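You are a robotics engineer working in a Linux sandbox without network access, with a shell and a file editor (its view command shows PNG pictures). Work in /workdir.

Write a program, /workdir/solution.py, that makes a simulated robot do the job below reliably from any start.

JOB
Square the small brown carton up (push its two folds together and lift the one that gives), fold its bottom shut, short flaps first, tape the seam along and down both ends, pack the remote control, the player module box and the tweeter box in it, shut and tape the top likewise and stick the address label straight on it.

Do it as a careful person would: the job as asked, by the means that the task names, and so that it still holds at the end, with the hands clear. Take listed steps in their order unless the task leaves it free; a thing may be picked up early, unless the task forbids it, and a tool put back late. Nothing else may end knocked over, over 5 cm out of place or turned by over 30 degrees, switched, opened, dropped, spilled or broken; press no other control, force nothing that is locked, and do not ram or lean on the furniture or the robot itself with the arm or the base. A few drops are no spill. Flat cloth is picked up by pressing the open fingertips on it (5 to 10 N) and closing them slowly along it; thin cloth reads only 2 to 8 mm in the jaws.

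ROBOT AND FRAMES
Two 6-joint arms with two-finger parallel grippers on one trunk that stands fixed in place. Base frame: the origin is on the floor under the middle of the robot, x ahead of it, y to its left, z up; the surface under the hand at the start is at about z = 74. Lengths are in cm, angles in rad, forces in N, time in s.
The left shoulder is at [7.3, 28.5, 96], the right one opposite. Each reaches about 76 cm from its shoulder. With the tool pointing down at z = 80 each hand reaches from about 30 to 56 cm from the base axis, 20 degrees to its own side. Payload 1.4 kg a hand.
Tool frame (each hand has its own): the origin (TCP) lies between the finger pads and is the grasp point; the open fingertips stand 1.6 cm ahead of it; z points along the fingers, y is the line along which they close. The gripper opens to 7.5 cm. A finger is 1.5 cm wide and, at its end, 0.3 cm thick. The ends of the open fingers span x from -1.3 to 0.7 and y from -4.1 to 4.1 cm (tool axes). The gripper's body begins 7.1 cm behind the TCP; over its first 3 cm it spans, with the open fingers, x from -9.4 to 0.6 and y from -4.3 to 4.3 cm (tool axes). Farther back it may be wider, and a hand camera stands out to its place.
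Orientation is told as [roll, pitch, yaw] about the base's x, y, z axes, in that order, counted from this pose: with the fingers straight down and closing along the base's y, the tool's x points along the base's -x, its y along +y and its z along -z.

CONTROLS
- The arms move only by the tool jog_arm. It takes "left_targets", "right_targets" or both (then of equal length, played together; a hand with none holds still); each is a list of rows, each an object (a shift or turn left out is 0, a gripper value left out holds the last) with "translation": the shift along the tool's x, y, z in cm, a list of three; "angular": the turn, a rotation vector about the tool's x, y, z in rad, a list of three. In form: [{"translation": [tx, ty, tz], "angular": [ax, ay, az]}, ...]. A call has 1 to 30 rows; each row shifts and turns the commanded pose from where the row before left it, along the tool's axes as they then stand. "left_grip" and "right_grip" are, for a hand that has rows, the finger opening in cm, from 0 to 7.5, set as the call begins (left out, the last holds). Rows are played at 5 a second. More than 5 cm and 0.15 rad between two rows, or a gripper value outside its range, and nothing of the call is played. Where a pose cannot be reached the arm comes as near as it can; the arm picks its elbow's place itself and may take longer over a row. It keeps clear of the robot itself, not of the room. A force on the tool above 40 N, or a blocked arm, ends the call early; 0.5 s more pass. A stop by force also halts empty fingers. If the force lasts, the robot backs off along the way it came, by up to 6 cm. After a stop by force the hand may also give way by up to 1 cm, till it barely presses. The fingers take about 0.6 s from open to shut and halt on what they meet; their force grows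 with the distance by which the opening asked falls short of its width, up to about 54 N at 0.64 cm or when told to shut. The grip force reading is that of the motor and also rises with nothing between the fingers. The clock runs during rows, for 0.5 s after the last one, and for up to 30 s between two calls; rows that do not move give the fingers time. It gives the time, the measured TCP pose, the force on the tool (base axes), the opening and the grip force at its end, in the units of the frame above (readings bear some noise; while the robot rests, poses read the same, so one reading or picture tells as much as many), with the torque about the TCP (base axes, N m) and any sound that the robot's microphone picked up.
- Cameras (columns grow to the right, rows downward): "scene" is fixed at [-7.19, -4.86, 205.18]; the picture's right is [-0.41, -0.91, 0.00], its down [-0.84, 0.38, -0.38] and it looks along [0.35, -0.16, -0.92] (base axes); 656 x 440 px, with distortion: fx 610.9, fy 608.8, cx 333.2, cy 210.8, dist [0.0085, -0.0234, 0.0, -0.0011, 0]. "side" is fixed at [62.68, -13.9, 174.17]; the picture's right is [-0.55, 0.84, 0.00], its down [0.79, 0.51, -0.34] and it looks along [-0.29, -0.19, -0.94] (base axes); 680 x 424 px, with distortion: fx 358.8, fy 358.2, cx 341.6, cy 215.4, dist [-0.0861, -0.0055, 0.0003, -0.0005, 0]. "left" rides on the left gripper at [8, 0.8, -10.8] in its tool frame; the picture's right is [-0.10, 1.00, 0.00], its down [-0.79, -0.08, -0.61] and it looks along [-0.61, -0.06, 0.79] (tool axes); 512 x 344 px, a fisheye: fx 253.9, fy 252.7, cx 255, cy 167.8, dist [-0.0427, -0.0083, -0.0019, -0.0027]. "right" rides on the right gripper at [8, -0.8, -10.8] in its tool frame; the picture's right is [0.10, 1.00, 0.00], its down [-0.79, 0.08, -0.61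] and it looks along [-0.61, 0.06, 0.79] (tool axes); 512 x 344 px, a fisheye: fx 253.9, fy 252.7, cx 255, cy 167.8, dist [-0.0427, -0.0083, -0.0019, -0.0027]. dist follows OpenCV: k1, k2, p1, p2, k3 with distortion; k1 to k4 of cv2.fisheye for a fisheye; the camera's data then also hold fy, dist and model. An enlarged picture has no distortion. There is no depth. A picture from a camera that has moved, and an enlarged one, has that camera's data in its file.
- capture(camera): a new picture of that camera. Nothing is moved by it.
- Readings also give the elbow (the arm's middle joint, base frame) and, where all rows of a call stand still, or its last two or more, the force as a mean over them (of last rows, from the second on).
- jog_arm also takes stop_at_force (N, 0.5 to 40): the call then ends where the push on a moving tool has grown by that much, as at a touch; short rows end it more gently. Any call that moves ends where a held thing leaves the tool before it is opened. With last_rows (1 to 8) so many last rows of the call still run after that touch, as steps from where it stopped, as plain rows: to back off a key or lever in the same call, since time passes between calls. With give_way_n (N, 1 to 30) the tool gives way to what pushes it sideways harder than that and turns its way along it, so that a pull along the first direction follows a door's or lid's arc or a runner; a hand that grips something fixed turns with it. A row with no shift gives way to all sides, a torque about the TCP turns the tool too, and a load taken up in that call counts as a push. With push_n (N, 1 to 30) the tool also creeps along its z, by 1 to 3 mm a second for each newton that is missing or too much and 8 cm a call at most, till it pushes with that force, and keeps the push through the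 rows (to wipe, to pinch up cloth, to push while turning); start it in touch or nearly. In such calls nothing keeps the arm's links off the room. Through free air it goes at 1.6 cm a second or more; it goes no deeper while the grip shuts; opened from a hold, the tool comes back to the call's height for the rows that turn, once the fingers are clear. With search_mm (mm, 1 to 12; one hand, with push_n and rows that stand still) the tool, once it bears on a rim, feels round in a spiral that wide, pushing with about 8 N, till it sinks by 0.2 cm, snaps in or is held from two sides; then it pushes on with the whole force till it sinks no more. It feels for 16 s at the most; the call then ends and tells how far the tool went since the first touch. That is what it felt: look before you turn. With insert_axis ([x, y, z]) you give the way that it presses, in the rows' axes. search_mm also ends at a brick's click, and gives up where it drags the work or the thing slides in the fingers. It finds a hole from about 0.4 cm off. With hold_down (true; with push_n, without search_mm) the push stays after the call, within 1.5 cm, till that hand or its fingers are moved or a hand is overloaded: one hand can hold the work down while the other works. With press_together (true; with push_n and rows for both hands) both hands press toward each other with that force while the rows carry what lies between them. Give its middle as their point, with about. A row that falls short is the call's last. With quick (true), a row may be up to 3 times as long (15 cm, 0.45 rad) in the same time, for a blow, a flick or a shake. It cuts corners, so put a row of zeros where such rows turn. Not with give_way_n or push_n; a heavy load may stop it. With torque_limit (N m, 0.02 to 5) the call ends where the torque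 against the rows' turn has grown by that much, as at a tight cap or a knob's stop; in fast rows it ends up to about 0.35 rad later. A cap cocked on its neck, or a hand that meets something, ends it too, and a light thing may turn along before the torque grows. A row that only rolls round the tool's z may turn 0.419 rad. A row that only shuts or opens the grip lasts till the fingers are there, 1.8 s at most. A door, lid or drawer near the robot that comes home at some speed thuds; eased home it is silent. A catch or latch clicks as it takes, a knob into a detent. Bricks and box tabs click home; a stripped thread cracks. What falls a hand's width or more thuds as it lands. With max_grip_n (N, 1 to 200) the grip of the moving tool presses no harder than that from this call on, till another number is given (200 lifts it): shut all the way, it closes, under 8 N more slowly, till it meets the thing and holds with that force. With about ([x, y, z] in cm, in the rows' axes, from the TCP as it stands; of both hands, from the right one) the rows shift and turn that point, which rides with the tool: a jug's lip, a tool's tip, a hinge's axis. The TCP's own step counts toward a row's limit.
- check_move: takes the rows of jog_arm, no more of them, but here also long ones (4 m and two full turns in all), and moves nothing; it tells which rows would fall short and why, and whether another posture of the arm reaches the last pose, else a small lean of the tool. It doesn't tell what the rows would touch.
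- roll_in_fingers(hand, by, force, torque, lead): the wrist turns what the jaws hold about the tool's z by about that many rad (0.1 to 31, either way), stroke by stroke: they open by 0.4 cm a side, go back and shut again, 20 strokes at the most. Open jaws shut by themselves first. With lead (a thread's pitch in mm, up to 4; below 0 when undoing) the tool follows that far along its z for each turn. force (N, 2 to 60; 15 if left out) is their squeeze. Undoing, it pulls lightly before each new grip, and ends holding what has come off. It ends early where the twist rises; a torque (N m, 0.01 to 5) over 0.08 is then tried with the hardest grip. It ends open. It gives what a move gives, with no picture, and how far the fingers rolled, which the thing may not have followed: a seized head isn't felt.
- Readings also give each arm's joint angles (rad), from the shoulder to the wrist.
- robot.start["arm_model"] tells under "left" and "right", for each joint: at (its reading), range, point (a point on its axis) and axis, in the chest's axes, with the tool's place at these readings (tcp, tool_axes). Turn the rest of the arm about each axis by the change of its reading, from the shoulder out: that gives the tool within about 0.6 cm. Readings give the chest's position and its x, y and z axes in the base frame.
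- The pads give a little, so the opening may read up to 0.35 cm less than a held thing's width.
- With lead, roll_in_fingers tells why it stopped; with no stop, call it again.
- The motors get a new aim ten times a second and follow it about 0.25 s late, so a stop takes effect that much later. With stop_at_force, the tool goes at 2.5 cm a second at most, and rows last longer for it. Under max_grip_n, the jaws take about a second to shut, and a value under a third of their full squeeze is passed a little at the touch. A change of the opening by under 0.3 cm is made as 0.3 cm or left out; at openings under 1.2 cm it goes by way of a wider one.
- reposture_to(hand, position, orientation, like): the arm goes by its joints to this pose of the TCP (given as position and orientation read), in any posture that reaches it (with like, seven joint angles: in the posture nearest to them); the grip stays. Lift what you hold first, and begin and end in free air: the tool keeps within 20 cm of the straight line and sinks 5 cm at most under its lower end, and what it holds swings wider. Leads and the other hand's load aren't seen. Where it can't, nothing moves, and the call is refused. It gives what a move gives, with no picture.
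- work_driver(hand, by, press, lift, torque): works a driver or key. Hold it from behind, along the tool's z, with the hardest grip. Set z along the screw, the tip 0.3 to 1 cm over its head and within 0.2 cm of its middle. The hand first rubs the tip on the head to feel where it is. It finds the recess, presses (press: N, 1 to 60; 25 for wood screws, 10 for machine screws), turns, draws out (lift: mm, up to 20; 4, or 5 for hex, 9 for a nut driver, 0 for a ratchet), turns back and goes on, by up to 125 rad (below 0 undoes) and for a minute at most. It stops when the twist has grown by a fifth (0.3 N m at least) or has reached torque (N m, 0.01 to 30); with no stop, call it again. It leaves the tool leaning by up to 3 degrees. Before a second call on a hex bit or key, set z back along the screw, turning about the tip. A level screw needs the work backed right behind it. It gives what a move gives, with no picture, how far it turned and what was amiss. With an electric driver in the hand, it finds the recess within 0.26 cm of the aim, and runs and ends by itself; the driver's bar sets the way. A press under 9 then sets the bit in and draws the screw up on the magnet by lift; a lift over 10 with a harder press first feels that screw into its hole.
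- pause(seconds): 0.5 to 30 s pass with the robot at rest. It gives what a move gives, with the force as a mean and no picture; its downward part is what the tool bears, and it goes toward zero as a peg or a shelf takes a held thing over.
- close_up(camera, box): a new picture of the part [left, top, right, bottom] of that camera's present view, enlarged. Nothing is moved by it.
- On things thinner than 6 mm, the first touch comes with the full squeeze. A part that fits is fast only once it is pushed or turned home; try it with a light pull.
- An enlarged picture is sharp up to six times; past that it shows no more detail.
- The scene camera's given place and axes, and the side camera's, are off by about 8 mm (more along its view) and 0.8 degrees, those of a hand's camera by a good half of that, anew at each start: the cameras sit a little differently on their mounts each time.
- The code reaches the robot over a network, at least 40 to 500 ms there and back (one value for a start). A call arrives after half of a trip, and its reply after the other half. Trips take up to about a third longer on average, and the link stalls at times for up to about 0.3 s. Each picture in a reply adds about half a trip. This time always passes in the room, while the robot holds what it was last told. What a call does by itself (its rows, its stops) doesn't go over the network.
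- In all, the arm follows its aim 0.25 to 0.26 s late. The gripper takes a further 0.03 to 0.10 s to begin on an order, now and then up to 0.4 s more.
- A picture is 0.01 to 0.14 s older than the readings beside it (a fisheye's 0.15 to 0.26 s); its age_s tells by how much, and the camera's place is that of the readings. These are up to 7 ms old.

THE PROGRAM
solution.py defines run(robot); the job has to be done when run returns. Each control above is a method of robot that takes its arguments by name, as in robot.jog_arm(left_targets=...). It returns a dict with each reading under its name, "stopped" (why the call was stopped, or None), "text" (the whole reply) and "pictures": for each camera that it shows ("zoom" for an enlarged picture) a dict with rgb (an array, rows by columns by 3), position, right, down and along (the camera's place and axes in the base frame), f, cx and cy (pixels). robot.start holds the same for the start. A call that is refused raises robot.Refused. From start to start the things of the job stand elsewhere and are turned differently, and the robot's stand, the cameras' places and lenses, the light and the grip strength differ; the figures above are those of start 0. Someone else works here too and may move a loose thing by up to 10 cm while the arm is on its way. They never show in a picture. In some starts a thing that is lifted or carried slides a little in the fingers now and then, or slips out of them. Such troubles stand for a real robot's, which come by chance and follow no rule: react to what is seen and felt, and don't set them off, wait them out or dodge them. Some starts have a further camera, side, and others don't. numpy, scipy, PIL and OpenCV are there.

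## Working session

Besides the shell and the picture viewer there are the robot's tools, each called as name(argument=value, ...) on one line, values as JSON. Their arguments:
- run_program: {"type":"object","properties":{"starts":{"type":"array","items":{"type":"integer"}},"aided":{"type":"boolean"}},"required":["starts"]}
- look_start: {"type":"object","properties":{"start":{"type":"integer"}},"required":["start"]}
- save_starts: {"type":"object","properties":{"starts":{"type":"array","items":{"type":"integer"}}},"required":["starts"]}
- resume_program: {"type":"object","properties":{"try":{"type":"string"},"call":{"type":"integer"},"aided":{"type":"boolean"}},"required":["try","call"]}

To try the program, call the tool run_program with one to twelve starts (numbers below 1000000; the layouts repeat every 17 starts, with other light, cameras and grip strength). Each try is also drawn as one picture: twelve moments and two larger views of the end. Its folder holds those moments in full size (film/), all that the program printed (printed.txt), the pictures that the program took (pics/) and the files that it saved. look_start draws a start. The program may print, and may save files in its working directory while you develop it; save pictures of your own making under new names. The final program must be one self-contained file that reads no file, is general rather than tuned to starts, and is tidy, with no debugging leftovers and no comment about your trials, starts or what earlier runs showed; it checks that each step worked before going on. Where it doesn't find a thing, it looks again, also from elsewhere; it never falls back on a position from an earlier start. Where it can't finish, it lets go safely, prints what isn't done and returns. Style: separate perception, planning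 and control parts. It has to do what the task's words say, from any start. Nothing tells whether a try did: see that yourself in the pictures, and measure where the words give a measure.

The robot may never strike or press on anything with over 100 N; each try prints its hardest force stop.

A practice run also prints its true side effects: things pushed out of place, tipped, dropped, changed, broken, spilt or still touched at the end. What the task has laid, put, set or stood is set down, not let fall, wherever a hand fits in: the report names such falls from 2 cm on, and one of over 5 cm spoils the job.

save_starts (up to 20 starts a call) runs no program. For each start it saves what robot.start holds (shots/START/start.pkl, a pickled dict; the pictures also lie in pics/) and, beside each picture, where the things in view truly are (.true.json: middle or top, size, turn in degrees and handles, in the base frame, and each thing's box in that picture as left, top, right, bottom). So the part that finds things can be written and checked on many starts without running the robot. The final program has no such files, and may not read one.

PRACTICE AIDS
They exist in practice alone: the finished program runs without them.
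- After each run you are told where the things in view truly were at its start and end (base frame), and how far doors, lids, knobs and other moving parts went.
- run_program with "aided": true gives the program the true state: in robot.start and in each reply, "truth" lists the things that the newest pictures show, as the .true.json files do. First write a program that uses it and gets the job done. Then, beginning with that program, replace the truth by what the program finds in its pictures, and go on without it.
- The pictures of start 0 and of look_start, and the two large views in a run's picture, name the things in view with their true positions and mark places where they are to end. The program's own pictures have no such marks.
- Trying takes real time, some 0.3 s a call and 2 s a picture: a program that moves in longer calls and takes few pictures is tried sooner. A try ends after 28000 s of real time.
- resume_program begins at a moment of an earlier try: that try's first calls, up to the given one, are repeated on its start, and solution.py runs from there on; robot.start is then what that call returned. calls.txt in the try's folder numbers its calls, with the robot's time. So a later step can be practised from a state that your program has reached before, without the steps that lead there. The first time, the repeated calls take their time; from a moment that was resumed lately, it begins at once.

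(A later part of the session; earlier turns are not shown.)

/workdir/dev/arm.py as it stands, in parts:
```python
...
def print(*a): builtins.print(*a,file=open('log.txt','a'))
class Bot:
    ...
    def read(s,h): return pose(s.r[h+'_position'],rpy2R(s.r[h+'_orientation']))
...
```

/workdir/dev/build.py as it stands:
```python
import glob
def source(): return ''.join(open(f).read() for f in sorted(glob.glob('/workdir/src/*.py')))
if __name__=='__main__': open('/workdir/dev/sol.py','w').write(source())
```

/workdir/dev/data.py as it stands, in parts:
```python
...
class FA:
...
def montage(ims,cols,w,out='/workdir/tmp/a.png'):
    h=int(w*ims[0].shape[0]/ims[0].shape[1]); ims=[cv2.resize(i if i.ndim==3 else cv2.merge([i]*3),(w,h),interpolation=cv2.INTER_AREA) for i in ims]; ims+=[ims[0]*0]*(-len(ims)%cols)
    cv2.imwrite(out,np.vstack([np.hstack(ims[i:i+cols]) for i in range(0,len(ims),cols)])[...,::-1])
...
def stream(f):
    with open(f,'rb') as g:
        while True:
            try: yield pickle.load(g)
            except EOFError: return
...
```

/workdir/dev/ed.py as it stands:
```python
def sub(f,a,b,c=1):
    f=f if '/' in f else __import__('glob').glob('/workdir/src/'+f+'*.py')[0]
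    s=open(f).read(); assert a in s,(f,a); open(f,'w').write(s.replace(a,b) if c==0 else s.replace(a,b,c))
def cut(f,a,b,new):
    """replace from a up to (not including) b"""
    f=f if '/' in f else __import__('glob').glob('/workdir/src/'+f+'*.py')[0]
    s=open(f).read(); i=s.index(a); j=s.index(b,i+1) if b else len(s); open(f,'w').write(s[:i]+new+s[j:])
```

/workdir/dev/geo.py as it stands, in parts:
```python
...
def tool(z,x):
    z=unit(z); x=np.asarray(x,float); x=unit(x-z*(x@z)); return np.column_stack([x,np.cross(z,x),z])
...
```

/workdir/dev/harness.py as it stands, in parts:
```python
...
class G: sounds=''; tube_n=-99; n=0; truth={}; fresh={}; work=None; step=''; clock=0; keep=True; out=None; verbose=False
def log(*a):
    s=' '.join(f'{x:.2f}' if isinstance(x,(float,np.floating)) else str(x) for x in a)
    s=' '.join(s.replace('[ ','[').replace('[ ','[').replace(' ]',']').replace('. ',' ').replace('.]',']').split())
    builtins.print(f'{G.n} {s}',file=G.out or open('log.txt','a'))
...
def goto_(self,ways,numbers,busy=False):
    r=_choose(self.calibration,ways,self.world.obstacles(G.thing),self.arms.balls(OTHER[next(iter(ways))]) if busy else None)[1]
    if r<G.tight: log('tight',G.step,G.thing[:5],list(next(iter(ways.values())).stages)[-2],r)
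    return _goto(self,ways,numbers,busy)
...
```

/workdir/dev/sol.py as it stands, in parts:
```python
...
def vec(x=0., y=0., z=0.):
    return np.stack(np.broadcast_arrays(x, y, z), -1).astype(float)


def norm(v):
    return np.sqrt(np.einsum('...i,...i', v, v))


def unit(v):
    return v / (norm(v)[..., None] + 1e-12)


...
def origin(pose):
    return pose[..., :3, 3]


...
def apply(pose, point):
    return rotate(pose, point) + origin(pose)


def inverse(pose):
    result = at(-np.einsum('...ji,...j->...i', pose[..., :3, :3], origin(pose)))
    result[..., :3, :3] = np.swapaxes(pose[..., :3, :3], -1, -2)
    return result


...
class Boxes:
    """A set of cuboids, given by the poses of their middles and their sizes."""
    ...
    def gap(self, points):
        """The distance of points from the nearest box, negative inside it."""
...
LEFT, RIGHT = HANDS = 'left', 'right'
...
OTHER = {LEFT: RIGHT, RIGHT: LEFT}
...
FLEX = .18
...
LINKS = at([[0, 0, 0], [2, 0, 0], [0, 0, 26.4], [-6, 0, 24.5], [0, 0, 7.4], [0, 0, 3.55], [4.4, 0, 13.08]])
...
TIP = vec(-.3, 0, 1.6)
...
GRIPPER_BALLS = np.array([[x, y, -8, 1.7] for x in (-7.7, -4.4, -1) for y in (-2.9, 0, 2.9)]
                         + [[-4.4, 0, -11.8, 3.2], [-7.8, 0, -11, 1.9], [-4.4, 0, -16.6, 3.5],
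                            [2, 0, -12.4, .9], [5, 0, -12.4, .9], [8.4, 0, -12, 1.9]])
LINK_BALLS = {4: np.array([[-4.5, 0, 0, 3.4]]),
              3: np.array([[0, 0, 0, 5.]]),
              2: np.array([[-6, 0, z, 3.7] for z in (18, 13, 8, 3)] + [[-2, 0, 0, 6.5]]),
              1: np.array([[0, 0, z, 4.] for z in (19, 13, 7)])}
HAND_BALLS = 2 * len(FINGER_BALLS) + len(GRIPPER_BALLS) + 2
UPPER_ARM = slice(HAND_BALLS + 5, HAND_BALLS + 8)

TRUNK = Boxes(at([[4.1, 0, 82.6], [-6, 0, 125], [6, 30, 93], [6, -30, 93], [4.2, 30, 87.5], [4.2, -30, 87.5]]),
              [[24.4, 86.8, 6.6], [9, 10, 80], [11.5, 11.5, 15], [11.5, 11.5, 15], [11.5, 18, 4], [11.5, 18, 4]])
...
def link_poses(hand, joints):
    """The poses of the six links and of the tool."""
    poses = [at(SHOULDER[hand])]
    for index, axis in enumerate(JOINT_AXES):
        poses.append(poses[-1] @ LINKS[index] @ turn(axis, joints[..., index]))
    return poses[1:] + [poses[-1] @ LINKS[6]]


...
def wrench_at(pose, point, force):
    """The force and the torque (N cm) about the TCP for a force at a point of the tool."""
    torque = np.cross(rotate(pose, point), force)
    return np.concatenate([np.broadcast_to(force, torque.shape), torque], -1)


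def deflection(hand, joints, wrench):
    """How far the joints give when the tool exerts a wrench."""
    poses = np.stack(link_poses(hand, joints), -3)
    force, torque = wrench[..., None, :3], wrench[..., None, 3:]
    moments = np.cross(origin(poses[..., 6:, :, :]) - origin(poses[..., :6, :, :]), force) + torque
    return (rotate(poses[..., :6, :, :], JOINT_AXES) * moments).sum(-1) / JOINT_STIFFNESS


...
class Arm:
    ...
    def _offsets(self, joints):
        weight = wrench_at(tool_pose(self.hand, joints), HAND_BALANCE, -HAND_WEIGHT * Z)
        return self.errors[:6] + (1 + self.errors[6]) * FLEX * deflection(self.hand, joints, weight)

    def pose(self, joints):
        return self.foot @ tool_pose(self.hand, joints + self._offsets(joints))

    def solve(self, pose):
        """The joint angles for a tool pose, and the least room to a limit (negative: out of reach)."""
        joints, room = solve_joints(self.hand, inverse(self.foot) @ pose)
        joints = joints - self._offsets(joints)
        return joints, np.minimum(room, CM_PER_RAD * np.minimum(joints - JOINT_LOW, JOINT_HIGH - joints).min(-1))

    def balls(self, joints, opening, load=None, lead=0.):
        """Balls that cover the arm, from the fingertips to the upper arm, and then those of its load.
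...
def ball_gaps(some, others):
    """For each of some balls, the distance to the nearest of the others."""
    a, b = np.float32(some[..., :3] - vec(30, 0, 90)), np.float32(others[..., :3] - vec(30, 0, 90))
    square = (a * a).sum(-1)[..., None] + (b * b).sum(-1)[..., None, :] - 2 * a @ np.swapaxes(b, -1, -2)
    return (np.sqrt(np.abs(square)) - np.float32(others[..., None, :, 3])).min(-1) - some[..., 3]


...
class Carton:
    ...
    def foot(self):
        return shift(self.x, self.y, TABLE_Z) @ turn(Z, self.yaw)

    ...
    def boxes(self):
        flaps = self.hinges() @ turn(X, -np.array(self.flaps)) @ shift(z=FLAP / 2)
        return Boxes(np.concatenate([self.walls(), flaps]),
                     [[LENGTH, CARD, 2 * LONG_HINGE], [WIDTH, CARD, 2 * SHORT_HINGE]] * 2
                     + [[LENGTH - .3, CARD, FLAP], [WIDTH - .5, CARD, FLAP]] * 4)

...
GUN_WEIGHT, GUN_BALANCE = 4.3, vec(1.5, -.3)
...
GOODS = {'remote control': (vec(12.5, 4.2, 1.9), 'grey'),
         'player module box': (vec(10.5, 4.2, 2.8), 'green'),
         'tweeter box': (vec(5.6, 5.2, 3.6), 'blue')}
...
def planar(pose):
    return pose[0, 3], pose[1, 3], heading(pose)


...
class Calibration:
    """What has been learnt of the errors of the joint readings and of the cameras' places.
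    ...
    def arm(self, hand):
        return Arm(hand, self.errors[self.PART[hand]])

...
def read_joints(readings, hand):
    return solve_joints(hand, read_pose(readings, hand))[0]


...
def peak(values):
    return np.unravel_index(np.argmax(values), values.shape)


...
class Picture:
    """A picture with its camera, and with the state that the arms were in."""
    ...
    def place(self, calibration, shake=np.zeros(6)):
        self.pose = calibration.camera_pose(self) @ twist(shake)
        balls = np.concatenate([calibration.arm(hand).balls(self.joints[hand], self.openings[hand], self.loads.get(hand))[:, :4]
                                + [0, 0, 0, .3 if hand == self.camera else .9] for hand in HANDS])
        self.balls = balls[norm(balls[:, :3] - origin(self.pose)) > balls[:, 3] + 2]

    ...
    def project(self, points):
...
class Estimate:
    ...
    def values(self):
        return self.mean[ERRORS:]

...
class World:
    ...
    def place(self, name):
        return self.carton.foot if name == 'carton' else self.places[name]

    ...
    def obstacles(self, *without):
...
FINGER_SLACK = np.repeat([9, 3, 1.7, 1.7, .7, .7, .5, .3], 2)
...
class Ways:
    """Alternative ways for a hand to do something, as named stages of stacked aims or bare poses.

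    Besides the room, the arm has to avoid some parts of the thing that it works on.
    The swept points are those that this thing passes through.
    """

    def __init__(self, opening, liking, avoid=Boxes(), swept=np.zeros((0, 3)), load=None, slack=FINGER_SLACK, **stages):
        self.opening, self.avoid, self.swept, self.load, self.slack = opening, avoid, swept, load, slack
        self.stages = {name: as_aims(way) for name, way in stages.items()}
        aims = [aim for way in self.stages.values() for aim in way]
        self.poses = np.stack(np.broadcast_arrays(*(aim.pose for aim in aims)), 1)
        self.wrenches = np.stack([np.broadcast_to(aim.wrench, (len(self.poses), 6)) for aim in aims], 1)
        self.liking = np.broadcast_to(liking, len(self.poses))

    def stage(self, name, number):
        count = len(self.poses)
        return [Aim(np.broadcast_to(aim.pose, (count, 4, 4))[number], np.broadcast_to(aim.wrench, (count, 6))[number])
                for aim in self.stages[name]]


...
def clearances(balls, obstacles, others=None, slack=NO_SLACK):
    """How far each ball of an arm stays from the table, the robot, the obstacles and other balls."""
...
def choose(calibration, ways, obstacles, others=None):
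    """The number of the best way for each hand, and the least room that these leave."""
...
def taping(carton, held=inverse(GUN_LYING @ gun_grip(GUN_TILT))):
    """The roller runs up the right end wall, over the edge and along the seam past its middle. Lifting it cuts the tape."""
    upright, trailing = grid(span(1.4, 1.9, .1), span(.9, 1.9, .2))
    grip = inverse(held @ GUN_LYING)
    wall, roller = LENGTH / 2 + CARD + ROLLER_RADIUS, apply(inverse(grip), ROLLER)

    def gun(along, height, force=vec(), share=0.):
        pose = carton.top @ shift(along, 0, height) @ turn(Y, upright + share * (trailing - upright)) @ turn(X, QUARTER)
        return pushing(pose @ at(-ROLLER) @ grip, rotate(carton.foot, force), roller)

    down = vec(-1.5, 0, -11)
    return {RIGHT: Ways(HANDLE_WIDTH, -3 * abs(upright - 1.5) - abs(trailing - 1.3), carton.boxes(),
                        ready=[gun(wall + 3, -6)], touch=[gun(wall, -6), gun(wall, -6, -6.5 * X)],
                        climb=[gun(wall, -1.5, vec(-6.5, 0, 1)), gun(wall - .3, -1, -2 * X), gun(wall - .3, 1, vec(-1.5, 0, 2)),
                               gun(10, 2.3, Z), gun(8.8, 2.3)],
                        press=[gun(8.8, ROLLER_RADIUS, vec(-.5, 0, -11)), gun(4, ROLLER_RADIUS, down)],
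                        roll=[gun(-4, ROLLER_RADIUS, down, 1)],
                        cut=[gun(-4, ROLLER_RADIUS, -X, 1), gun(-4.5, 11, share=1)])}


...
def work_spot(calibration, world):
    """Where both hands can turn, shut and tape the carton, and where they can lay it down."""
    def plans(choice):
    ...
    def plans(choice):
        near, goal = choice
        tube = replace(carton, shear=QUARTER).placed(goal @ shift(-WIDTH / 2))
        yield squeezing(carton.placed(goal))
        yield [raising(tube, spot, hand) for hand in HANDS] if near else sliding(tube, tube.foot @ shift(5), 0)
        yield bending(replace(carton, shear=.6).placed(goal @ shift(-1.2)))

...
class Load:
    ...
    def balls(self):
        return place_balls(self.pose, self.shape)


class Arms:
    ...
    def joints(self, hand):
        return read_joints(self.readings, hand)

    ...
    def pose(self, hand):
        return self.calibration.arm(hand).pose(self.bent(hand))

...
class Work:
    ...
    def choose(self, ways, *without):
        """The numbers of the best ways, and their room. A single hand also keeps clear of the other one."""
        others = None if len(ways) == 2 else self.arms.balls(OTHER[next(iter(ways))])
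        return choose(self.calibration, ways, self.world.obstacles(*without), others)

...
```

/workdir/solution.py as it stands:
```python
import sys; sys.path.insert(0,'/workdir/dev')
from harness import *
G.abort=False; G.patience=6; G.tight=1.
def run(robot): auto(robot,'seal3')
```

```bash
cd /workdir; cat tmp/pv.py; grep -n "def why" -A22 dev/data.py; grep -n "def plan_view" -A3 dev/data.py; cat > tmp/ws.py <<'E'
import sys; sys.path.insert(0,'/workdir/dev')
from data import *
import sol
W=pickle.load(open('/workdir/tmp/worlds.pkl','rb')); cal=Calibration()
_bp=sol.best_place
def bp(cal,c,l,plans,o,*a):
    r=_bp(cal,c,l,plans,o,*a); out=[]
    for p in plans(r):
        p=p if isinstance(p,list) else [p]; room=max(choose(cal,w,o)[1] for w in p)
        if room<1.5: out.append('%s %.1f'%('/'.join(list(next(iter(p[0].values())).stages)[1:3]),room))
    print(np.round(planar(r[0]),2),out); return r
sol.best_place=bp
for n in sys.argv[1:]: print(n,end=' '); sol.work_spot(cal,W[int(n)])
E
python3 tmp/ws.py 15 5 7 8 13 14
```

```text
import sys; sys.path.insert(0,'/workdir/dev')
from data import *
import sol
W=pickle.load(open('/workdir/tmp/worlds.pkl','rb')); cal=Calibration(); ims=[]
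for n in map(int,sys.argv[1:]):
    w=W[n]; ex=[]
    try:
        s=work_spot(cal,w); ex.append((Carton(*planar(s),True).boxes(),(255,0,255)))
        g=squaring_spot(cal,w,s); ex.append((w.carton.placed(g).boxes(),(0,160,160))); print(n,np.array(planar(s))*[1,1,57.3],np.array(planar(g))*[1,1,57.3])
    except Trouble as e: print(n,e)
    ims.append(plan_view(w,ex,n))
montage(ims,3,450)
88:def why(ways,cal=None,obst=Boxes(),numbers=None):
89-    """which limit binds on the best way"""
90-    cal=cal or Calibration(); n,room=(numbers,0) if numbers else choose(cal,ways,obst); print('room %.1f'%room,n)
91-    for h,k in n.items():
92-        w=ways[h]; P=w.poses[k]; q,r=cal.arm(h).solve(P); g=clearances(cal.arm(h).balls(q,w.opening,w.load),obst+w.avoid,None,w.slack)
93-        names=[s for s,a in w.stages.items() for _ in a]
94-        for i,s in enumerate(names): print(h[0],s[:6].ljust(6),origin(P[i]).round(0),'z',P[i][:3,2].round(1),'q',q[i].round(1),'reach %.1f gap %.1f@%d'%(r[i],g[i].min(),g[i].argmin()))
95-        if len(w.swept): print('swept %.1f'%(obst+TRUNK).gap(w.swept).min(),'liking %.1f'%w.liking[k])
96-def flapset(keep=lambda r:True):
97-    for r in stream('/workdir/tmp/flapset.pkl'):
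98-        if not keep(r): continue
99-        run,n,step,world,cal,c,t,sup,O,poses=r
100-        P=[Picture(o['camera'],{**o['data'],'rgb':cv2.imdecode(o['data']['rgb'],1)},FA(o['readings'],o['loads'],o.get('bent')),cal) for o in O]
101-        for p,pose in zip(P,poses): p.place(cal); p.pose=pose
102-        yield run,n,step,world,cal,c,t,sup,P
62:def plan_view(w,extra=(),title='',k=3):
63-    im=np.full((120*k,150*k,3),255,np.uint8); px=lambda P:np.int32(np.c_[(55-P[:,1])*k,(92-P[:,0])*k])
64-    cv2.fillPoly(im,[px(apply(w.table,np.array([[0,0,0],[200,0,0],[200,w.depth,0],[0,w.depth,0]])))],(240,228,210))
65-    def box(B,col,t=-1):
15 [ 32.   -24.    -1.57] ['pinch/swing 1.1', 'reach/swing 0.6', 'pinch/slide 0.9']
5 [38.  -6.  -1.4] ['lower/set_down 1.3', 'lower/set_down 1.3', 'lower/set_down 1.2', 'reach/swing 1.5', 'pinch/slide 1.2']
7 [ 36.   -18.    -1.57] ['pinch/swing 1.2', 'reach/swing 0.8']
8 [ 38.   -20.    -1.66] ['reach/swing 1.4']
13 [ 42.   -18.    -1.66] []
14 [ 42.   -18.    -1.66] []
```

```bash
cd /workdir; cat >> dev/harness.py <<'E'
def explain(w,ways,thing,busy=True):
    o=w.world.obstacles(thing); others=w.arms.balls(OTHER[next(iter(ways))]) if busy and len(ways)==1 else None
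    n,room=_choose(w.calibration,ways,o,others); out=[]
    for h,k in n.items():
        W=ways[h]; arm=w.calibration.arm(h); q,r=arm.solve(W.poses[k]); B=arm.balls(q,W.opening,W.load,(1+FLEX)*deflection(h,q,W.wrenches[k]))
        names=[s for s,a in W.stages.items() for _ in a]
        for what,g in (('reach',r[:,None]),('self',clearances(B,Boxes(),None,W.slack)),('obst',clearances(B,o,None,W.slack)),('avoid',clearances(B,W.avoid,None,W.slack)),('other',clearances(B,Boxes(),others,W.slack))):
            if g.min()<room+.05: i,j=peak(-g); out.append(f'{h[0]}:{what}:{names[i]}{i}@{j}'+(f'/{ball_gaps(others,B[i,j:j+1]).argmin()}:{ball_gaps(others,B[i,j:j+1]).min():.1f}' if what=='other' else '')); break
    return ' '.join(out) or 'pair/swept'
E
python3 - <<'E'
import sys; sys.path.insert(0,'/workdir/dev')
from ed import *
sub('dev/harness.py',"list(next(iter(ways.values())).stages)[-2],r)","list(next(iter(ways.values())).stages)[-2],r,explain(self,ways,G.thing,busy))")
E
python3 dev/fake.py 15 | egrep "tight|TROUB" | cut -c1-150 | head -12 & python3 dev/fake.py 13 | egrep "tight|TROUB" | cut -c1-150 | head -4; wait
```

```text
97 tight seal1 carto leave -0.46 r:self:set_down3@15
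136 tight seal2 carto leave -0.46 r:self:set_down3@15
303 tight seal3 carto leave -0.46 r:self:set_down3@15
29 tight square carto lift 0.72 l:obst:ready0@31
41 tight up1 carto slide 0.16 pair/swept
45 tight up1 carto settle -0.10 pair/swept
45 TROUBLE there is no clear way for the hands stand_up:2637 raise_up:2611 ap:38 approach:2259 go_to:2283 travel:2338
49 tight up1 carto settle -0.10 pair/swept
113 tight seal1 carto roll -0.29 r:self:roll10@30
152 tight seal2 carto roll -0.29 r:self:roll10@30
174 tight up2 carto settle 0.60 l:self:ready0@13
230 tight pack3 tweet lower 0.40 r:reach:ready0@0
297 TROUBLE the hands have no room at the carton seal:2861 ls:34 lay_strip:2818 ap:38 approach:2257
315 TROUBLE the hands have no room at the carton seal:2861 ls:34 lay_strip:2818 ap:38 approach:2257
333 TROUBLE the hands have no room at the carton seal:2861 ls:34 lay_strip:2818 ap:38 approach:2257
```

```bash
cd /workdir; cat > tmp/e.py <<'E'
import sys; sys.path.insert(0,'/workdir/dev')
from ed import *
sub('d1','''    The swept points are those that this thing passes through.
    """

    def __init__(self, opening, liking, avoid=Boxes(), swept=np.zeros((0, 3)), load=None, slack=FINGER_SLACK, **stages):
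''','''    The swept points are those that this thing passes through. The hand may bear a weight at a point of the tool.
    """

    def __init__(self, opening, liking, avoid=Boxes(), swept=np.zeros((0, 3)), load=None, slack=FINGER_SLACK, borne=(TIP, vec()), **stages):
''')
sub('d1','''for aim in aims], 1)
        self.liking''','''for aim in aims], 1) + wrench_at(self.poses, *borne)
        self.liking''')
sub('d2','''abs(trailing - 1.3), carton.boxes(),
''','''abs(trailing - 1.3), carton.boxes(),
                        borne=(apply(inverse(grip), GUN_BALANCE), GUN_WEIGHT * Z),
''')
E
python3 tmp/e.py; python3 dev/build.py; python3 dev/fake.py 15 | egrep "tight|TROUB|end" | cut -c1-150 | tail -5; cat src/g1_survey.py src/g5_pack.py
```

```text
45 TROUBLE there is no clear way for the hands stand_up:2638 raise_up:2612 ap:38 approach:2260 go_to:2284 travel:2339
49 tight up1 carto settle -0.10 pair/swept
174 tight up2 carto settle 0.60 l:self:ready0@13
230 tight pack3 tweet lower 0.40 r:reach:ready0@0
314 == end t=766 cpu=78


# =============================================================================
# The job: finding the things and calibrating the arms
# =============================================================================

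def survey(work):
    world, eyes, arms, calibration = work.world, work.eyes, work.arms, work.calibration
    find_table(world, list(eyes.first.values()))
    world.carton = Carton(0, 0, 0, shear=FLAT).placed(world.table @ shift(52, 20))
    work.seek('carton', list(eyes.first.values()), first=True)
    target, pictures = origin(world.carton.foot), []
    for hand in HANDS * 5:
        earlier = np.array([picture.joints[hand] for picture in pictures] + [arms.joints(hand)])

        def novelty(joints):
            return 2 * np.minimum(norm((joints[:, None] - earlier) * [1, 1, 1, 1.5, 1.5, .7]).min(1), 1.5)

        work.travel({hand: work.view(hand, target, 32, novelty)}, {hand: WIDE_OPEN})
        pictures += eyes.take(hand)
    around = work.look_around()
    for hand in HANDS:
        find_mount(calibration, [picture for picture in pictures + around if picture.camera == hand])
    if not calibrate(world, calibration, eyes.zoom(target, 26) + pictures):
        raise Trouble('the views of the carton do not agree')
    pictures = around + pictures[-4:]
    for picture in pictures:
        picture.place(calibration)
    find_table(world, pictures + list(eyes.first.values()))
    if 'leaflet' in world.places:
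        recognise(world, 'leaflet', around, calibration)
    for name in (GUN, 'label', *BERTHS):
        work.seek(name, pictures, first=True)
    world.clutter, work.gun_home = find_clutter(world, pictures), world.places[GUN]


# =============================================================================
# The job: packing and labelling
# =============================================================================

def is_packed(work, name):
    pictures = work.peer(origin(work.world.carton.middle), Z)
    work.sight('carton', pictures)
    return shows_packed(work.world.carton, name, pictures)


def pack(work, name):
    arms, world = work.arms, work.world
    world.carton = read_flaps(world, work.judge())
    centre(work)
    for flaps in (LONG_FLAPS, SHORT_FLAPS):
        spread(work, flaps)
    if not work.glance(name) and is_packed(work, name):
        del world.places[name]
        return
    work.look(name)
    stows = {hand: work.room(stowing(world.carton, hand, name), 'carton') for hand in HANDS}
    grasps = {hand: work.room(grasping(world.places[name], hand, name), name) for hand in HANDS}
    hand = max(HANDS, key=lambda hand: (min(stows[hand], .5), grasps[hand]))
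    if grasps[hand] < .3:
        set_aside(work, name, taker=hand)
    pick_up(work, hand, name, partial(grasping, hand=hand, name=name))
    held = arms.loads[hand].pose
    stages = work.approach('carton', partial(stowing, hand=hand, name=name))
    if has_slid(work.regard(hand), held):
        raise Trouble(f'the {name} slides in the fingers')
    if not arms.lower(hand, stages['lower'][hand]) or not arms.holds(hand):
        arms.move({hand: [raised(arms.pose(hand), 2), *stages['ready'][hand]]}, .4)
        raise Trouble(f'the {name} does not go into the carton')
    work.play(stages, set_down=.3)
    work.release(hand, world.carton.foot, arms.opening(hand) + .9)
    work.play(stages, leave=.5)
    if not is_packed(work, name):
        raise Trouble(f'the {name} does not show in the carton')
    del world.places[name]


def take_label(work, hand, roll, skew):
    stages = work.approach('label', partial(peeling, hand=hand, roll=roll, skew=skew))
    work.play(stages, reach=.4)
    work.arms.shut(LABEL_GRIP, hand)
    shape = np.array([[x, y, -.5, 1.8] for x in (-1.5, 1, 3.5) for y in (-1.5, 1.5)])
    work.arms.loads[hand] = Load('label', inverse(label_grip(0, roll, skew)), 0, shape)
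    work.play(stages, peel=.3)


def lay_label(work, hand, roll, skew, half):
    arms, world = work.arms, work.world
    stages = work.approach('carton', partial(labelling, hand=hand, roll=roll, skew=skew, half=half))
    seat = label_seat(world.carton, hand, half)
    expected = raised(seat, arms.pose(hand)[2, 3] - seat[2, 3])
    seen = fit_label(world, expected, .6, work.watch('carton'), work.calibration)
    if seen is not None:
        displace(stages, hand, expected @ inverse(seen))
    elif recognise(world, 'label', work.watch('label'), work.calibration):
        work.release(hand, world.places['label'], 3)
        raise Trouble('the label stays on its feeder')
    work.play(stages, ready=.5, lay=.3, press=.4)
    work.release(hand, world.places['label'], .8)
    work.play(stages, free=.4, leave=.7)


def stuck_label(work):
    """The label's pose on the lid, or None."""
    (hand, _, _), half = work.label_hold
    pictures = work.peer(origin(work.world.carton.top), Z)
    work.sight('carton', pictures)
    return fit_label(work.world, label_seat(work.world.carton, hand, half), 0, pictures, work.calibration)


def stick_label(work):
    world, stuck = work.world, None
    if work.label_hold and not work.arms.loads:
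        stuck = stuck_label(work)
    if stuck is None:
        if not work.arms.loads:
            centre(work)
            spot, *work.label_hold = label_hold(work.calibration, world)
            bring(work, spot)
            take_label(work, *work.label_hold[0])
        lay_label(work, *work.label_hold[0], work.label_hold[1])
        stuck = stuck_label(work)
    if stuck is None:
        raise Trouble('the label does not show on the lid')
    on_lid = inverse(world.carton.top) @ stuck
    dabs = work.approach('carton', *(partial(smoothing, label=on_lid, hand=hand) for hand in (RIGHT, LEFT)))
    for stage in dabs.values():
        work.arms.move(stage, .5)
```

```bash
cd /workdir; cat > tmp/lean.py <<'E'
import sys,glob,re; sys.path.insert(0,'/workdir/dev')
from data import *
import harness
for d in sorted(glob.glob(f'/workdir/runs/{sys.argv[1]}_start*')):
    try: H=list(stream(d+'/hist.pkl')); w=pickle.load(open(d+'/state_room.pkl','rb'))[1]
    except Exception: continue
    last=-9
    for n,step,cmd,aims,r,loads,hs in H:
        pass
    L={int(m[0]):m[1:] for m in re.findall(r'^(\d+) TEXT.*the (left|right) (\w+ ?\w*) leant on (.*?), up to (\d+)',open(d+'/log.txt').read(),re.M)}
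    for n,step,cmd,aims,r,loads,hs in H:
        if n in L:
            if n-last>12:
                h=L[n][0]; arm=w.calibration.arm(h); P=[arm.foot@p for p in link_poses(h,read_joints(r,h))]
                B=arm.balls(read_joints(r,h),5); o=OTHER[h]; Bo=w.calibration.arm(o).balls(read_joints(r,o),5); F=B[HAND_BALLS-2:UPPER_ARM.start]
                t=lambda p:apply(inverse(w.world.table),origin(p)).round()
                print(d[-11:],step,n,L[n],'elb',origin(P[2]).round(),'wr',origin(P[3]).round(),'tab',t(P[2]),t(P[3]),'other %.0f trunk %.0f obst %.0f'%(ball_gaps(F,Bo).min(),(TRUNK.gap(F[:,:3])-F[:,3]).min(),(w.world.obstacles('carton').gap(F[:,:3])-F[:,3]).min()))
            last=n
E
python3 tmp/lean.py "06[3-9]" | sed 's/  */ /g; s/\. / /g' | cut -c1-200
```

```text
/063_start1 pack1 476 ('right', 'forearm', 'something', '8') elb [ 25 -24 116.] wr [ 44 -18 101.] tab [56 16 42.] [38 24 27.] other 22 trunk 16 obst 13
/063_start7 square 149 ('right', 'forearm', 'something', '25') elb [ 23 -47 114.] wr [ 30 -58 92.] tab [67 36 40.] [69 49 18.] other 46 trunk 15 obst 1
/063_start7 square 168 ('right', 'forearm', 'something', '24') elb [ 23 -47 113.] wr [ 31 -57 92.] tab [67 36 39.] [68 49 18.] other 44 trunk 15 obst 1
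/063_start7 square 187 ('right', 'forearm', 'something', '26') elb [ 23 -48 113.] wr [ 30 -59 91.] tab [68 37 39.] [70 49 17.] other 46 trunk 15 obst 1
065_start15 square 154 ('right', 'forearm', 'something', '23') elb [ 21 -37 117.] wr [ 37 -44 98.] tab [56 30 43.] [50 45 24.] other 43 trunk 14 obst -0
065_start15 square 169 ('right', 'forearm', 'something', '59') elb [ 22 -38 116.] wr [ 36 -44 97.] tab [56 30 42.] [50 45 23.] other 42 trunk 14 obst -0
/065_start2 pack1 526 ('right', 'forearm', 'something', '5') elb [ 21 -25 119.] wr [ 36 -20 100.] tab [81 11 45.] [74 26 26.] other 40 trunk 15 obst 14
/065_start3 pack2 595 ('right', 'forearm', 'something', '6') elb [ 22 -30 119.] wr [ 40 -30 101.] tab [54 13 45.] [42 27 27.] other 31 trunk 16 obst 15
/065_start4 pack1 546 ('right', 'forearm', 'something', '11') elb [ 19 -29 120.] wr [ 35 -28 100.] tab [67 17 46.] [55 27 26.] other 36 trunk 16 obst 18
069_start14 seal1 301 ('left', 'forearm', 'something', '4') elb [ 25 16 113.] wr [ 44 0 107.] tab [ 30 -17 39.] [26 7 33.] other 11 trunk 15 obst 20
/069_start5 room 63 ('left', 'forearm', 'something', '9') elb [ 31 27 111.] wr [ 56 23 107.] tab [ 24 -10 37.] [10 11 33.] other 50 trunk 17 obst 2
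/069_start7 pack1 678 ('right', 'forearm', 'something', '8') elb [ 22 -28 120.] wr [ 37 -25 100.] tab [54 22 46.] [41 31 26.] other 21 trunk 17 obst 13
/069_start8 square 105 ('left', 'forearm', 'something', '11') elb [30 13 98.] wr [50 -2 94.] tab [19 -2 24.] [16 23 20.] other 41 trunk 13 obst 1
/069_start9 pack1 537 ('right', 'forearm', 'something', '5') elb [ 23 -26 118.] wr [ 41 -22 101.] tab [77 8 44.] [73 26 27.] other 37 trunk 16 obst 16
```

```bash
cd /workdir; cat dev/near.py | head -20; python3 dev/near.py 069_start5 62 63 66 70 76; python3 dev/near.py 069_start8 105;  python3 dev/near.py 063_start7 149; grep -A14 "^10[0-5] " runs/069_start8/log.txt | cut -c1-150 | head -14; grep "leant" runs/069_start5/log.txt | head -5; python3 - <<'E'
import sys; sys.path.insert(0,'/workdir/dev')
from data import *
for r,a,b in (('069_start5',60,80),('069_start8',95,112)): print([(o['n'],o['camera'][:2]) for o in stream(f'/workdir/runs/{r}/obs.pkl') if a<=o['n']<=b])
E
```

```text
"""near.py run calls...: which obstacle is nearest to each arm part"""
import sys; sys.path.insert(0,'/workdir/dev')
from data import *
np.set_printoptions(precision=1,suppress=True)
run=sys.argv[1]; ns=list(map(int,sys.argv[2:]))
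fits=[f for f in stream(f'/workdir/runs/{run}/fits.pkl')]
for n,step,cmd,aims,r,loads,hs in stream(f'/workdir/runs/{run}/hist.pkl'):
    if n not in ns: continue
    f=([f for f in fits if f[0]<=n] or fits[:1])[-1]; w,cal=f[5],f[6]
    things={'walls':w.walls(),'trunk':TRUNK,'table':TABLE,'carton':f[7].boxes(),**{k[:6]:bulk(k,p) for k,p in w.places.items() if k not in w.held}}
    B={h:cal.arm(h).balls(read_joints(r,h),r[h+'_grip_width']) for h in HANDS}
    for h in hs:
        b=B[h]; o=[]
        for k,t in things.items():
            g=t.gap(b[:,:3])-b[:,3]
            if k=='trunk': g[UPPER_ARM]=99
            for part,sl in (('f',slice(0,16)),('h',slice(16,27)),('w',slice(27,28)),('c',slice(28,31)),('a',slice(31,None))):
                if g[sl].min()<3: o.append(f'{k}:{part}{g[sl].argmin()+sl.start} {g[sl].min():.1f}')
        g=ball_gaps(b,B[OTHER[h]])
        print(n,h[0],getattr(aims[h],'name',''),*o,f'other@{g.argmin()} {g.min():.1f}','q',read_joints(r,h))
63 l  walls:c30 2.1 walls:a31 1.4 other@37 49.1 q [-0.1  1.   1.   0.6  0.5  0.8]
66 l  walls:f8 2.1 walls:c30 2.0 walls:a31 1.3 table:f1 2.5 other@37 50.0 q [-0.1  1.1  1.1  0.4  0.5  0.8]
70 l leave walls:f8 2.7 walls:c30 2.5 walls:a31 1.4 other@37 49.0 q [-0.1  1.   1.   0.7  0.6  0.8]
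76 l leave walls:c30 3.0 walls:a31 1.4 other@37 48.6 q [-0.1  0.9  0.9  1.   0.6  0.9]
105 l lower table:f0 0.3 table:h18 1.4 carton:f1 2.3 label:a31 1.3 remote:f10 1.9 remote:h21 1.1 player:f8 2.3 player:h24 2.6 other@1 38.3 q [-0.6  1.5  0.5  1.4  0.7 -0.1]
105 r lower table:f1 0.2 carton:f0 1.3 tape g:f9 2.8 tape g:h22 0.4 other@0 38.3 q [-0.8  0.7  2.   0.9 -0.3 -1. ]
149 l leave table:f0 -0.2 carton:f1 -0.7 label:f15 2.6 label:h17 2.5 tweete:f8 3.0 tweete:h24 1.2 other@1 33.8 q [-0.7  0.9  1.6  0.3  0.6 -0.5]
149 r leave table:f1 -0.6 table:h16 2.5 carton:f0 0.8 leafle:h16 2.9 leafle:a31 0.8 tape g:c30 1.6 remote:f11 0.9 remote:h19 0.6 other@0 33.8 q [-0.9  0.8  2.   0.8 -0.5 -1. ]
105 TEXT the left forearm leant on something, up to 11 N / stop 4 (left hand): the force on the tool passed its limit at 49 N
105 TROUBLE a move was stopped square_up:2571
114 TROUBLE the hands have no room at the carton square_up:2569 approach:2245
118 TROUBLE the hands have no room at the carton square_up:2569 approach:2245
122 TROUBLE the hands have no room at the carton square_up:2569 approach:2245
126 TROUBLE the hands have no room at the carton square_up:2569 approach:2245
130 TROUBLE the hands have no room at the carton square_up:2569 approach:2245
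134 TROUBLE the hands have no room at the carton square_up:2569 approach:2245
134 FAIL RuntimeError dev patience persist:2955
134 == fail t=173 cpu=33
63 TEXT the left forearm leant on something, up to 9 N
65 TEXT the left forearm leant on something, up to 7 N
67 TEXT the left forearm leant on something, up to 28 N / stop 3 (left hand): the arm was blocked
70 TEXT the left forearm leant on something, up to 10 N / stop 4 (left hand): the arm was blocked
73 TEXT the left forearm leant on something, up to 11 N / stop 4 (left hand): the arm was blocked
[(61, 'le'), (62, 'le'), (64, 'le'), (78, 'le'), (79, 'ri'), (80, 'sc')]
[(96, 'le'), (97, 'ri'), (98, 'sc'), (99, 'si'), (101, 'le'), (102, 'ri'), (103, 'sc'), (104, 'si'), (111, 'le'), (112, 'ri')]
```

```bash
cd /workdir; cat > tmp/b31.py <<'E'
import sys; sys.path.insert(0,'/workdir/dev')
from data import *
import harness
np.set_printoptions(precision=2,suppress=True)
for run,n0,h in (('069_start5',63,LEFT),('069_start5',76,LEFT),('069_start8',105,LEFT),('063_start7',149,RIGHT),('065_start15',154,RIGHT),('069_start7',678,RIGHT),('069_start9',537,RIGHT),('065_start4',546,RIGHT),('065_start3',595,RIGHT),('065_start2',526,RIGHT),('063_start1',476,RIGHT)):
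    f=[f for f in stream(f'/workdir/runs/{run}/fits.pkl') if f[0]<=n0 or f[0]<10][-1]; w,cal=f[5],f[6]
    if n0<80: w=pickle.load(open(f'/workdir/runs/{run}/state_room.pkl','rb'))[1]; cal=w.calibration; w=w.world
    r=[x[4] for x in stream(f'/workdir/runs/{run}/hist.pkl') if x[0]==n0][0]
    arm=cal.arm(h); q=read_joints(r,h); P=arm.foot@link_poses(h,q+arm._offsets(q))[3]@LINKS[4]
    o=w.obstacles(*GOODS); c=apply(P,vec(-4.5)); g=o.gap(c); d=np.array([o.gap(c+.1*P[:3,k])-o.gap(c-.1*P[:3,k]) for k in range(3)])/-.2
    print(run,n0,'dist %.1f'%g,'dir',d,'contact',vec(-4.5)+g*d,'q4 %.1f'%q[4])
E
python3 tmp/b31.py
```

```text
069_start5 63 dist 5.5 dir [-0.51  0.82  0.26] contact [-7.29  4.51  1.42] q4 0.5
069_start5 76 dist 5.6 dir [-0.56  0.81  0.17] contact [-7.66  4.56  0.98] q4 0.6
069_start8 105 dist 4.7 dir [-0.78 -0.38  0.49] contact [-8.22 -1.8   2.33] q4 0.7
063_start7 149 dist 4.2 dir [-0.94  0.26 -0.24] contact [-8.43  1.11 -0.99] q4 -0.5
065_start15 154 dist 3.0 dir [-0.92 -0.39  0.01] contact [-7.26 -1.18  0.03] q4 -0.4
069_start7 678 dist 3.5 dir [-0.67 -0.12  0.74] contact [-6.83 -0.43  2.57] q4 -0.3
069_start9 537 dist 4.3 dir [-0.75 -0.18  0.63] contact [-7.77 -0.78  2.74] q4 -0.3
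065_start4 546 dist 5.1 dir [-0.79 -0.1   0.61] contact [-8.51 -0.51  3.11] q4 -0.3
065_start3 595 dist 2.9 dir [0.08 0.   1.  ] contact [-4.26  0.01  2.9 ] q4 -0.3
065_start2 526 dist 5.3 dir [-0.79 -0.29  0.54] contact [-8.67 -1.53  2.87] q4 -0.2
063_start1 476 dist 2.7 dir [0.18 0.01 0.98] contact [-4.    0.04  2.69] q4 -0.3
```

```bash
cd /workdir; grep -n "^def " dev/data.py; sed -n '/^def load_obs/,/^def /p' dev/data.py | head -14; cat > tmp/wr.py <<'E'
import sys; sys.path.insert(0,'/workdir/dev')
from data import *
import harness
run='069_start9'; w=pickle.load(open(f'/workdir/runs/{run}/state_room.pkl','rb'))[1]; cal=w.calibration; C=[]
for o in stream(f'/workdir/runs/{run}/obs.pkl'):
    if o['camera'] not in HANDS: continue
    h=OTHER[o['camera']]; q=read_joints(o['readings'],h); arm=cal.arm(h); P=arm.foot@link_poses(h,q+arm._offsets(q))[3]@LINKS[4]
    T=cal.arm(o['camera']).pose(read_joints(o['readings'],o['camera'])); v=apply(inverse(T),origin(P))-Calibration.LENS
    if unit(v)@unit(vec(-.61,0,.79))>.8 and norm(v)<42 and abs(v[1])/norm(v)>.1: C.append((unit(apply(inverse(P)@T,Calibration.LENS)),norm(v),o,P,h))
ims=[]
for d in (Y,-Y,Z,-X):
    e,dist,o,P,h=max(C,key=lambda c:c[0]@d-c[1]/200)
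    p=Picture(o['camera'],{**o['data'],'rgb':cv2.imdecode(o['data']['rgb'],1)},FA(o['readings'],o['loads'],o.get('bent')),cal); p.place(cal)
    k=4; im=cv2.resize(np.uint8(255*(p.rgb/255.)**.5),None,fx=k,fy=k,interpolation=cv2.INTER_CUBIC)
    for b in cal.arm(h).balls(p.joints[h],5)[[27,31,32]]:
        c=p.project(b[:3]); cv2.circle(im,tuple(np.int32(c*k)),int(k*253*b[3]/norm(b[:3]-origin(p.pose))),(255,0,0),1)
    c=np.int32(p.project(origin(P))*k); im=cv2.copyMakeBorder(im,400,400,400,400,0); ims.append(im[c[1]:c[1]+800,c[0]:c[0]+800]); print(o['n'],e.round(1),round(dist))
montage(ims,4,380)
E
python3 tmp/wr.py
```

```text
6:def tpose(t): return at(t['centre'])@turn(Z,D(t['yaw']))
7:def true_flat(n):
14:def start_pics(n,cal=None):
17:def montage(ims,cols,w,out='/workdir/tmp/a.png'):
20:def u8(a,lo,hi): return np.uint8(np.clip((np.nan_to_num(a,nan=lo)-lo)/(hi-lo),0,1)*255)
21:def stream(f):
26:def load_obs(run,cal=None,keep=lambda o:True):
32:def draw(p,model,values,obst=Boxes(),k=2,crop=True):
43:def true_cal(ps,n,cal):
55:def wire(im,p,boxes,k=1,col=(0,255,0)):
62:def plan_view(w,extra=(),title='',k=3):
73:def true_carton(T,yaw=-QUARTER):
88:def why(ways,cal=None,obst=Boxes(),numbers=None):
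96:def flapset(keep=lambda r:True):
def load_obs(run,cal=None,keep=lambda o:True):
    cal=cal or Calibration(); out=[]
    for o in stream(f'/workdir/runs/{run}/obs.pkl'):
        if not keep(o): continue
        o['data']['rgb']=cv2.imdecode(o['data']['rgb'],1); p=Picture(o['camera'],o['data'],FA(o['readings'],o['loads'],o.get('bent')),cal); p.n=o['n']; p.truth=o['truth']; p.fresh=o['fresh']; p.step=o['step']; p.zoomed='dist' not in o['data'] and o['data']['f']>700; out.append(p)
    return out,cal
def draw(p,model,values,obst=Boxes(),k=2,crop=True):
273 [0.2 1.  0.1] 30
391 [-0.4 -0.9  0.3] 40
742 [0.  0.7 0.7] 38
105 [-0.6 -0.3  0.7] 38
```

View /workdir/tmp/a.png

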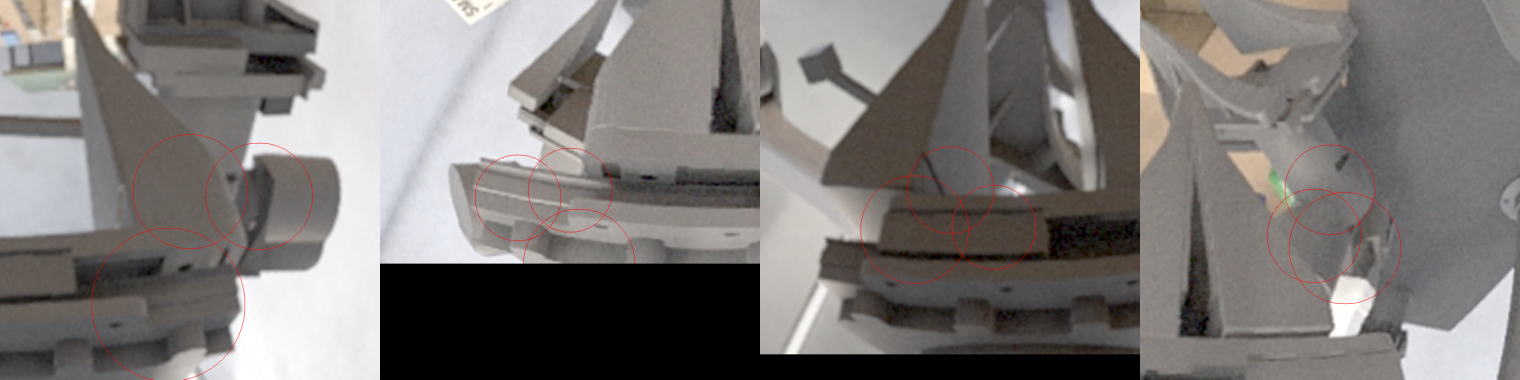

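```bash
cd /workdir; cat > tmp/e.py <<'E'
import sys; sys.path.insert(0,'/workdir/dev')
from ed import *
sub('b_','''LINK_BALLS = {4: np.array([[-4.5, 0, 0, 3.4]]),
              3: np.array([[0, 0, 0, 5.]]),
''','''LINK_BALLS = {3: np.array([[-7, y, z, 2.3] for y, z in ((0, 8.8), (-1.4, 7.4), (1.4, 7.4), (0, 5))] + [[-3.6, 0, 7.4, 3.2], [0, 0, 0, 5]]),
''')
sub('b_','slice(HAND_BALLS + 5, HAND_BALLS + 8)','slice(HAND_BALLS + 9, HAND_BALLS + 12)')
E
python3 tmp/e.py; python3 dev/build.py; python3 - <<'E'
import sys; sys.path.insert(0,'/workdir/dev')
from sol import *
print(HAND_BALLS,UPPER_ARM,Calibration().arm(LEFT).balls(np.zeros(6),0).shape,16+len(GRIPPER_BALLS))
E
grep -n "HAND_BALLS" src/*.py | cut -c1-170; awk '/== pack1/{f=1} f' runs/069_start13/log.txt | cut -c1-120 | head -24;  awk '/== pack1/{f=1} f' runs/069_start0/log.txt | cut -c1-120 | head -12
```

```text
33 slice(42, 45, None) (45, 8) 31
src/b_models.py:37:HAND_BALLS = 2 * len(FINGER_BALLS) + len(GRIPPER_BALLS) + 2
src/b_models.py:38:UPPER_ARM = slice(HAND_BALLS + 9, HAND_BALLS + 12)
src/d1_planning.py:86:    loose = np.r_[:HAND_BALLS, UPPER_ARM.stop:balls.shape[-2]]
src/d1_planning.py:88:                       (slice(HAND_BALLS), leeway(ball_gaps(reckoned[..., :HAND_BALLS, :], balls[..., UPPER_ARM, 4:]))),
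src/d2_plans.py:424:    return {hand: Ways(GOODS[name][0][1], 0, carton.boxes(), slack=np.full(HAND_BALLS - 1, 2.), ready=way[:1], lower=way[1:],
src/f_work.py:139:                    load=self.arms.load_balls(hand), slack=np.full(HAND_BALLS, -2.), look=[poses])
589 == pack1 t=819 cpu=113
599 siding remo r [53 15] [39 -34] 0s
604 see remot [0.6 0.6 -0.3]
615 see remot [0.6 0.7 -0.2]
620 see remot [0.7 0.6 0.1]
645 see remot [0.7 0.7 -0.2]
660 see remot [0.7 0.7 -0.3]
660 TROUBLE the remote control cannot be picked up pack:2848 set_aside:2503 pick_up:2485
675 siding remo r [53 16] [39 -34] 0s
736 TROUBLE the remote control cannot be picked up pack:2848 set_aside:2503 pick_up:2485
751 siding remo r [53 16] [39 -34] 0s
812 TROUBLE the remote control cannot be picked up pack:2848 set_aside:2503 pick_up:2485
827 siding remo r [53 16] [39 -34] 0s
889 TROUBLE the remote control cannot be picked up pack:2848 set_aside:2503 pick_up:2485
889 FAIL RuntimeError dev patience persist:2955
889 == fail t=1008 cpu=148
451 == pack1 t=610 cpu=66
461 siding remo r [62 3] [43 -38] 0s
492 see remot * [25.9 1.5 82.3]
497 see remot [26 0.8 82.5]
497 TROUBLE the hands have no room at the remote control pack:2849 pick_up:2468 approach:2245
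509 see remot [26.3 0.5 82.5]
513 see remot [26.6 0.3 82.5]
513 siding remo r [69 -38] [43 -38] 0s
513 tight pack1 remot lift -1.44
513 TROUBLE there is no clear way for the hands pack:2848 set_aside:2503 pick_up:2468 approach:2247 go_to:2271 travel:23
525 see remot [26.8 0.2 82.5]
529 see remot [27.1 -0.1 82.4]
```

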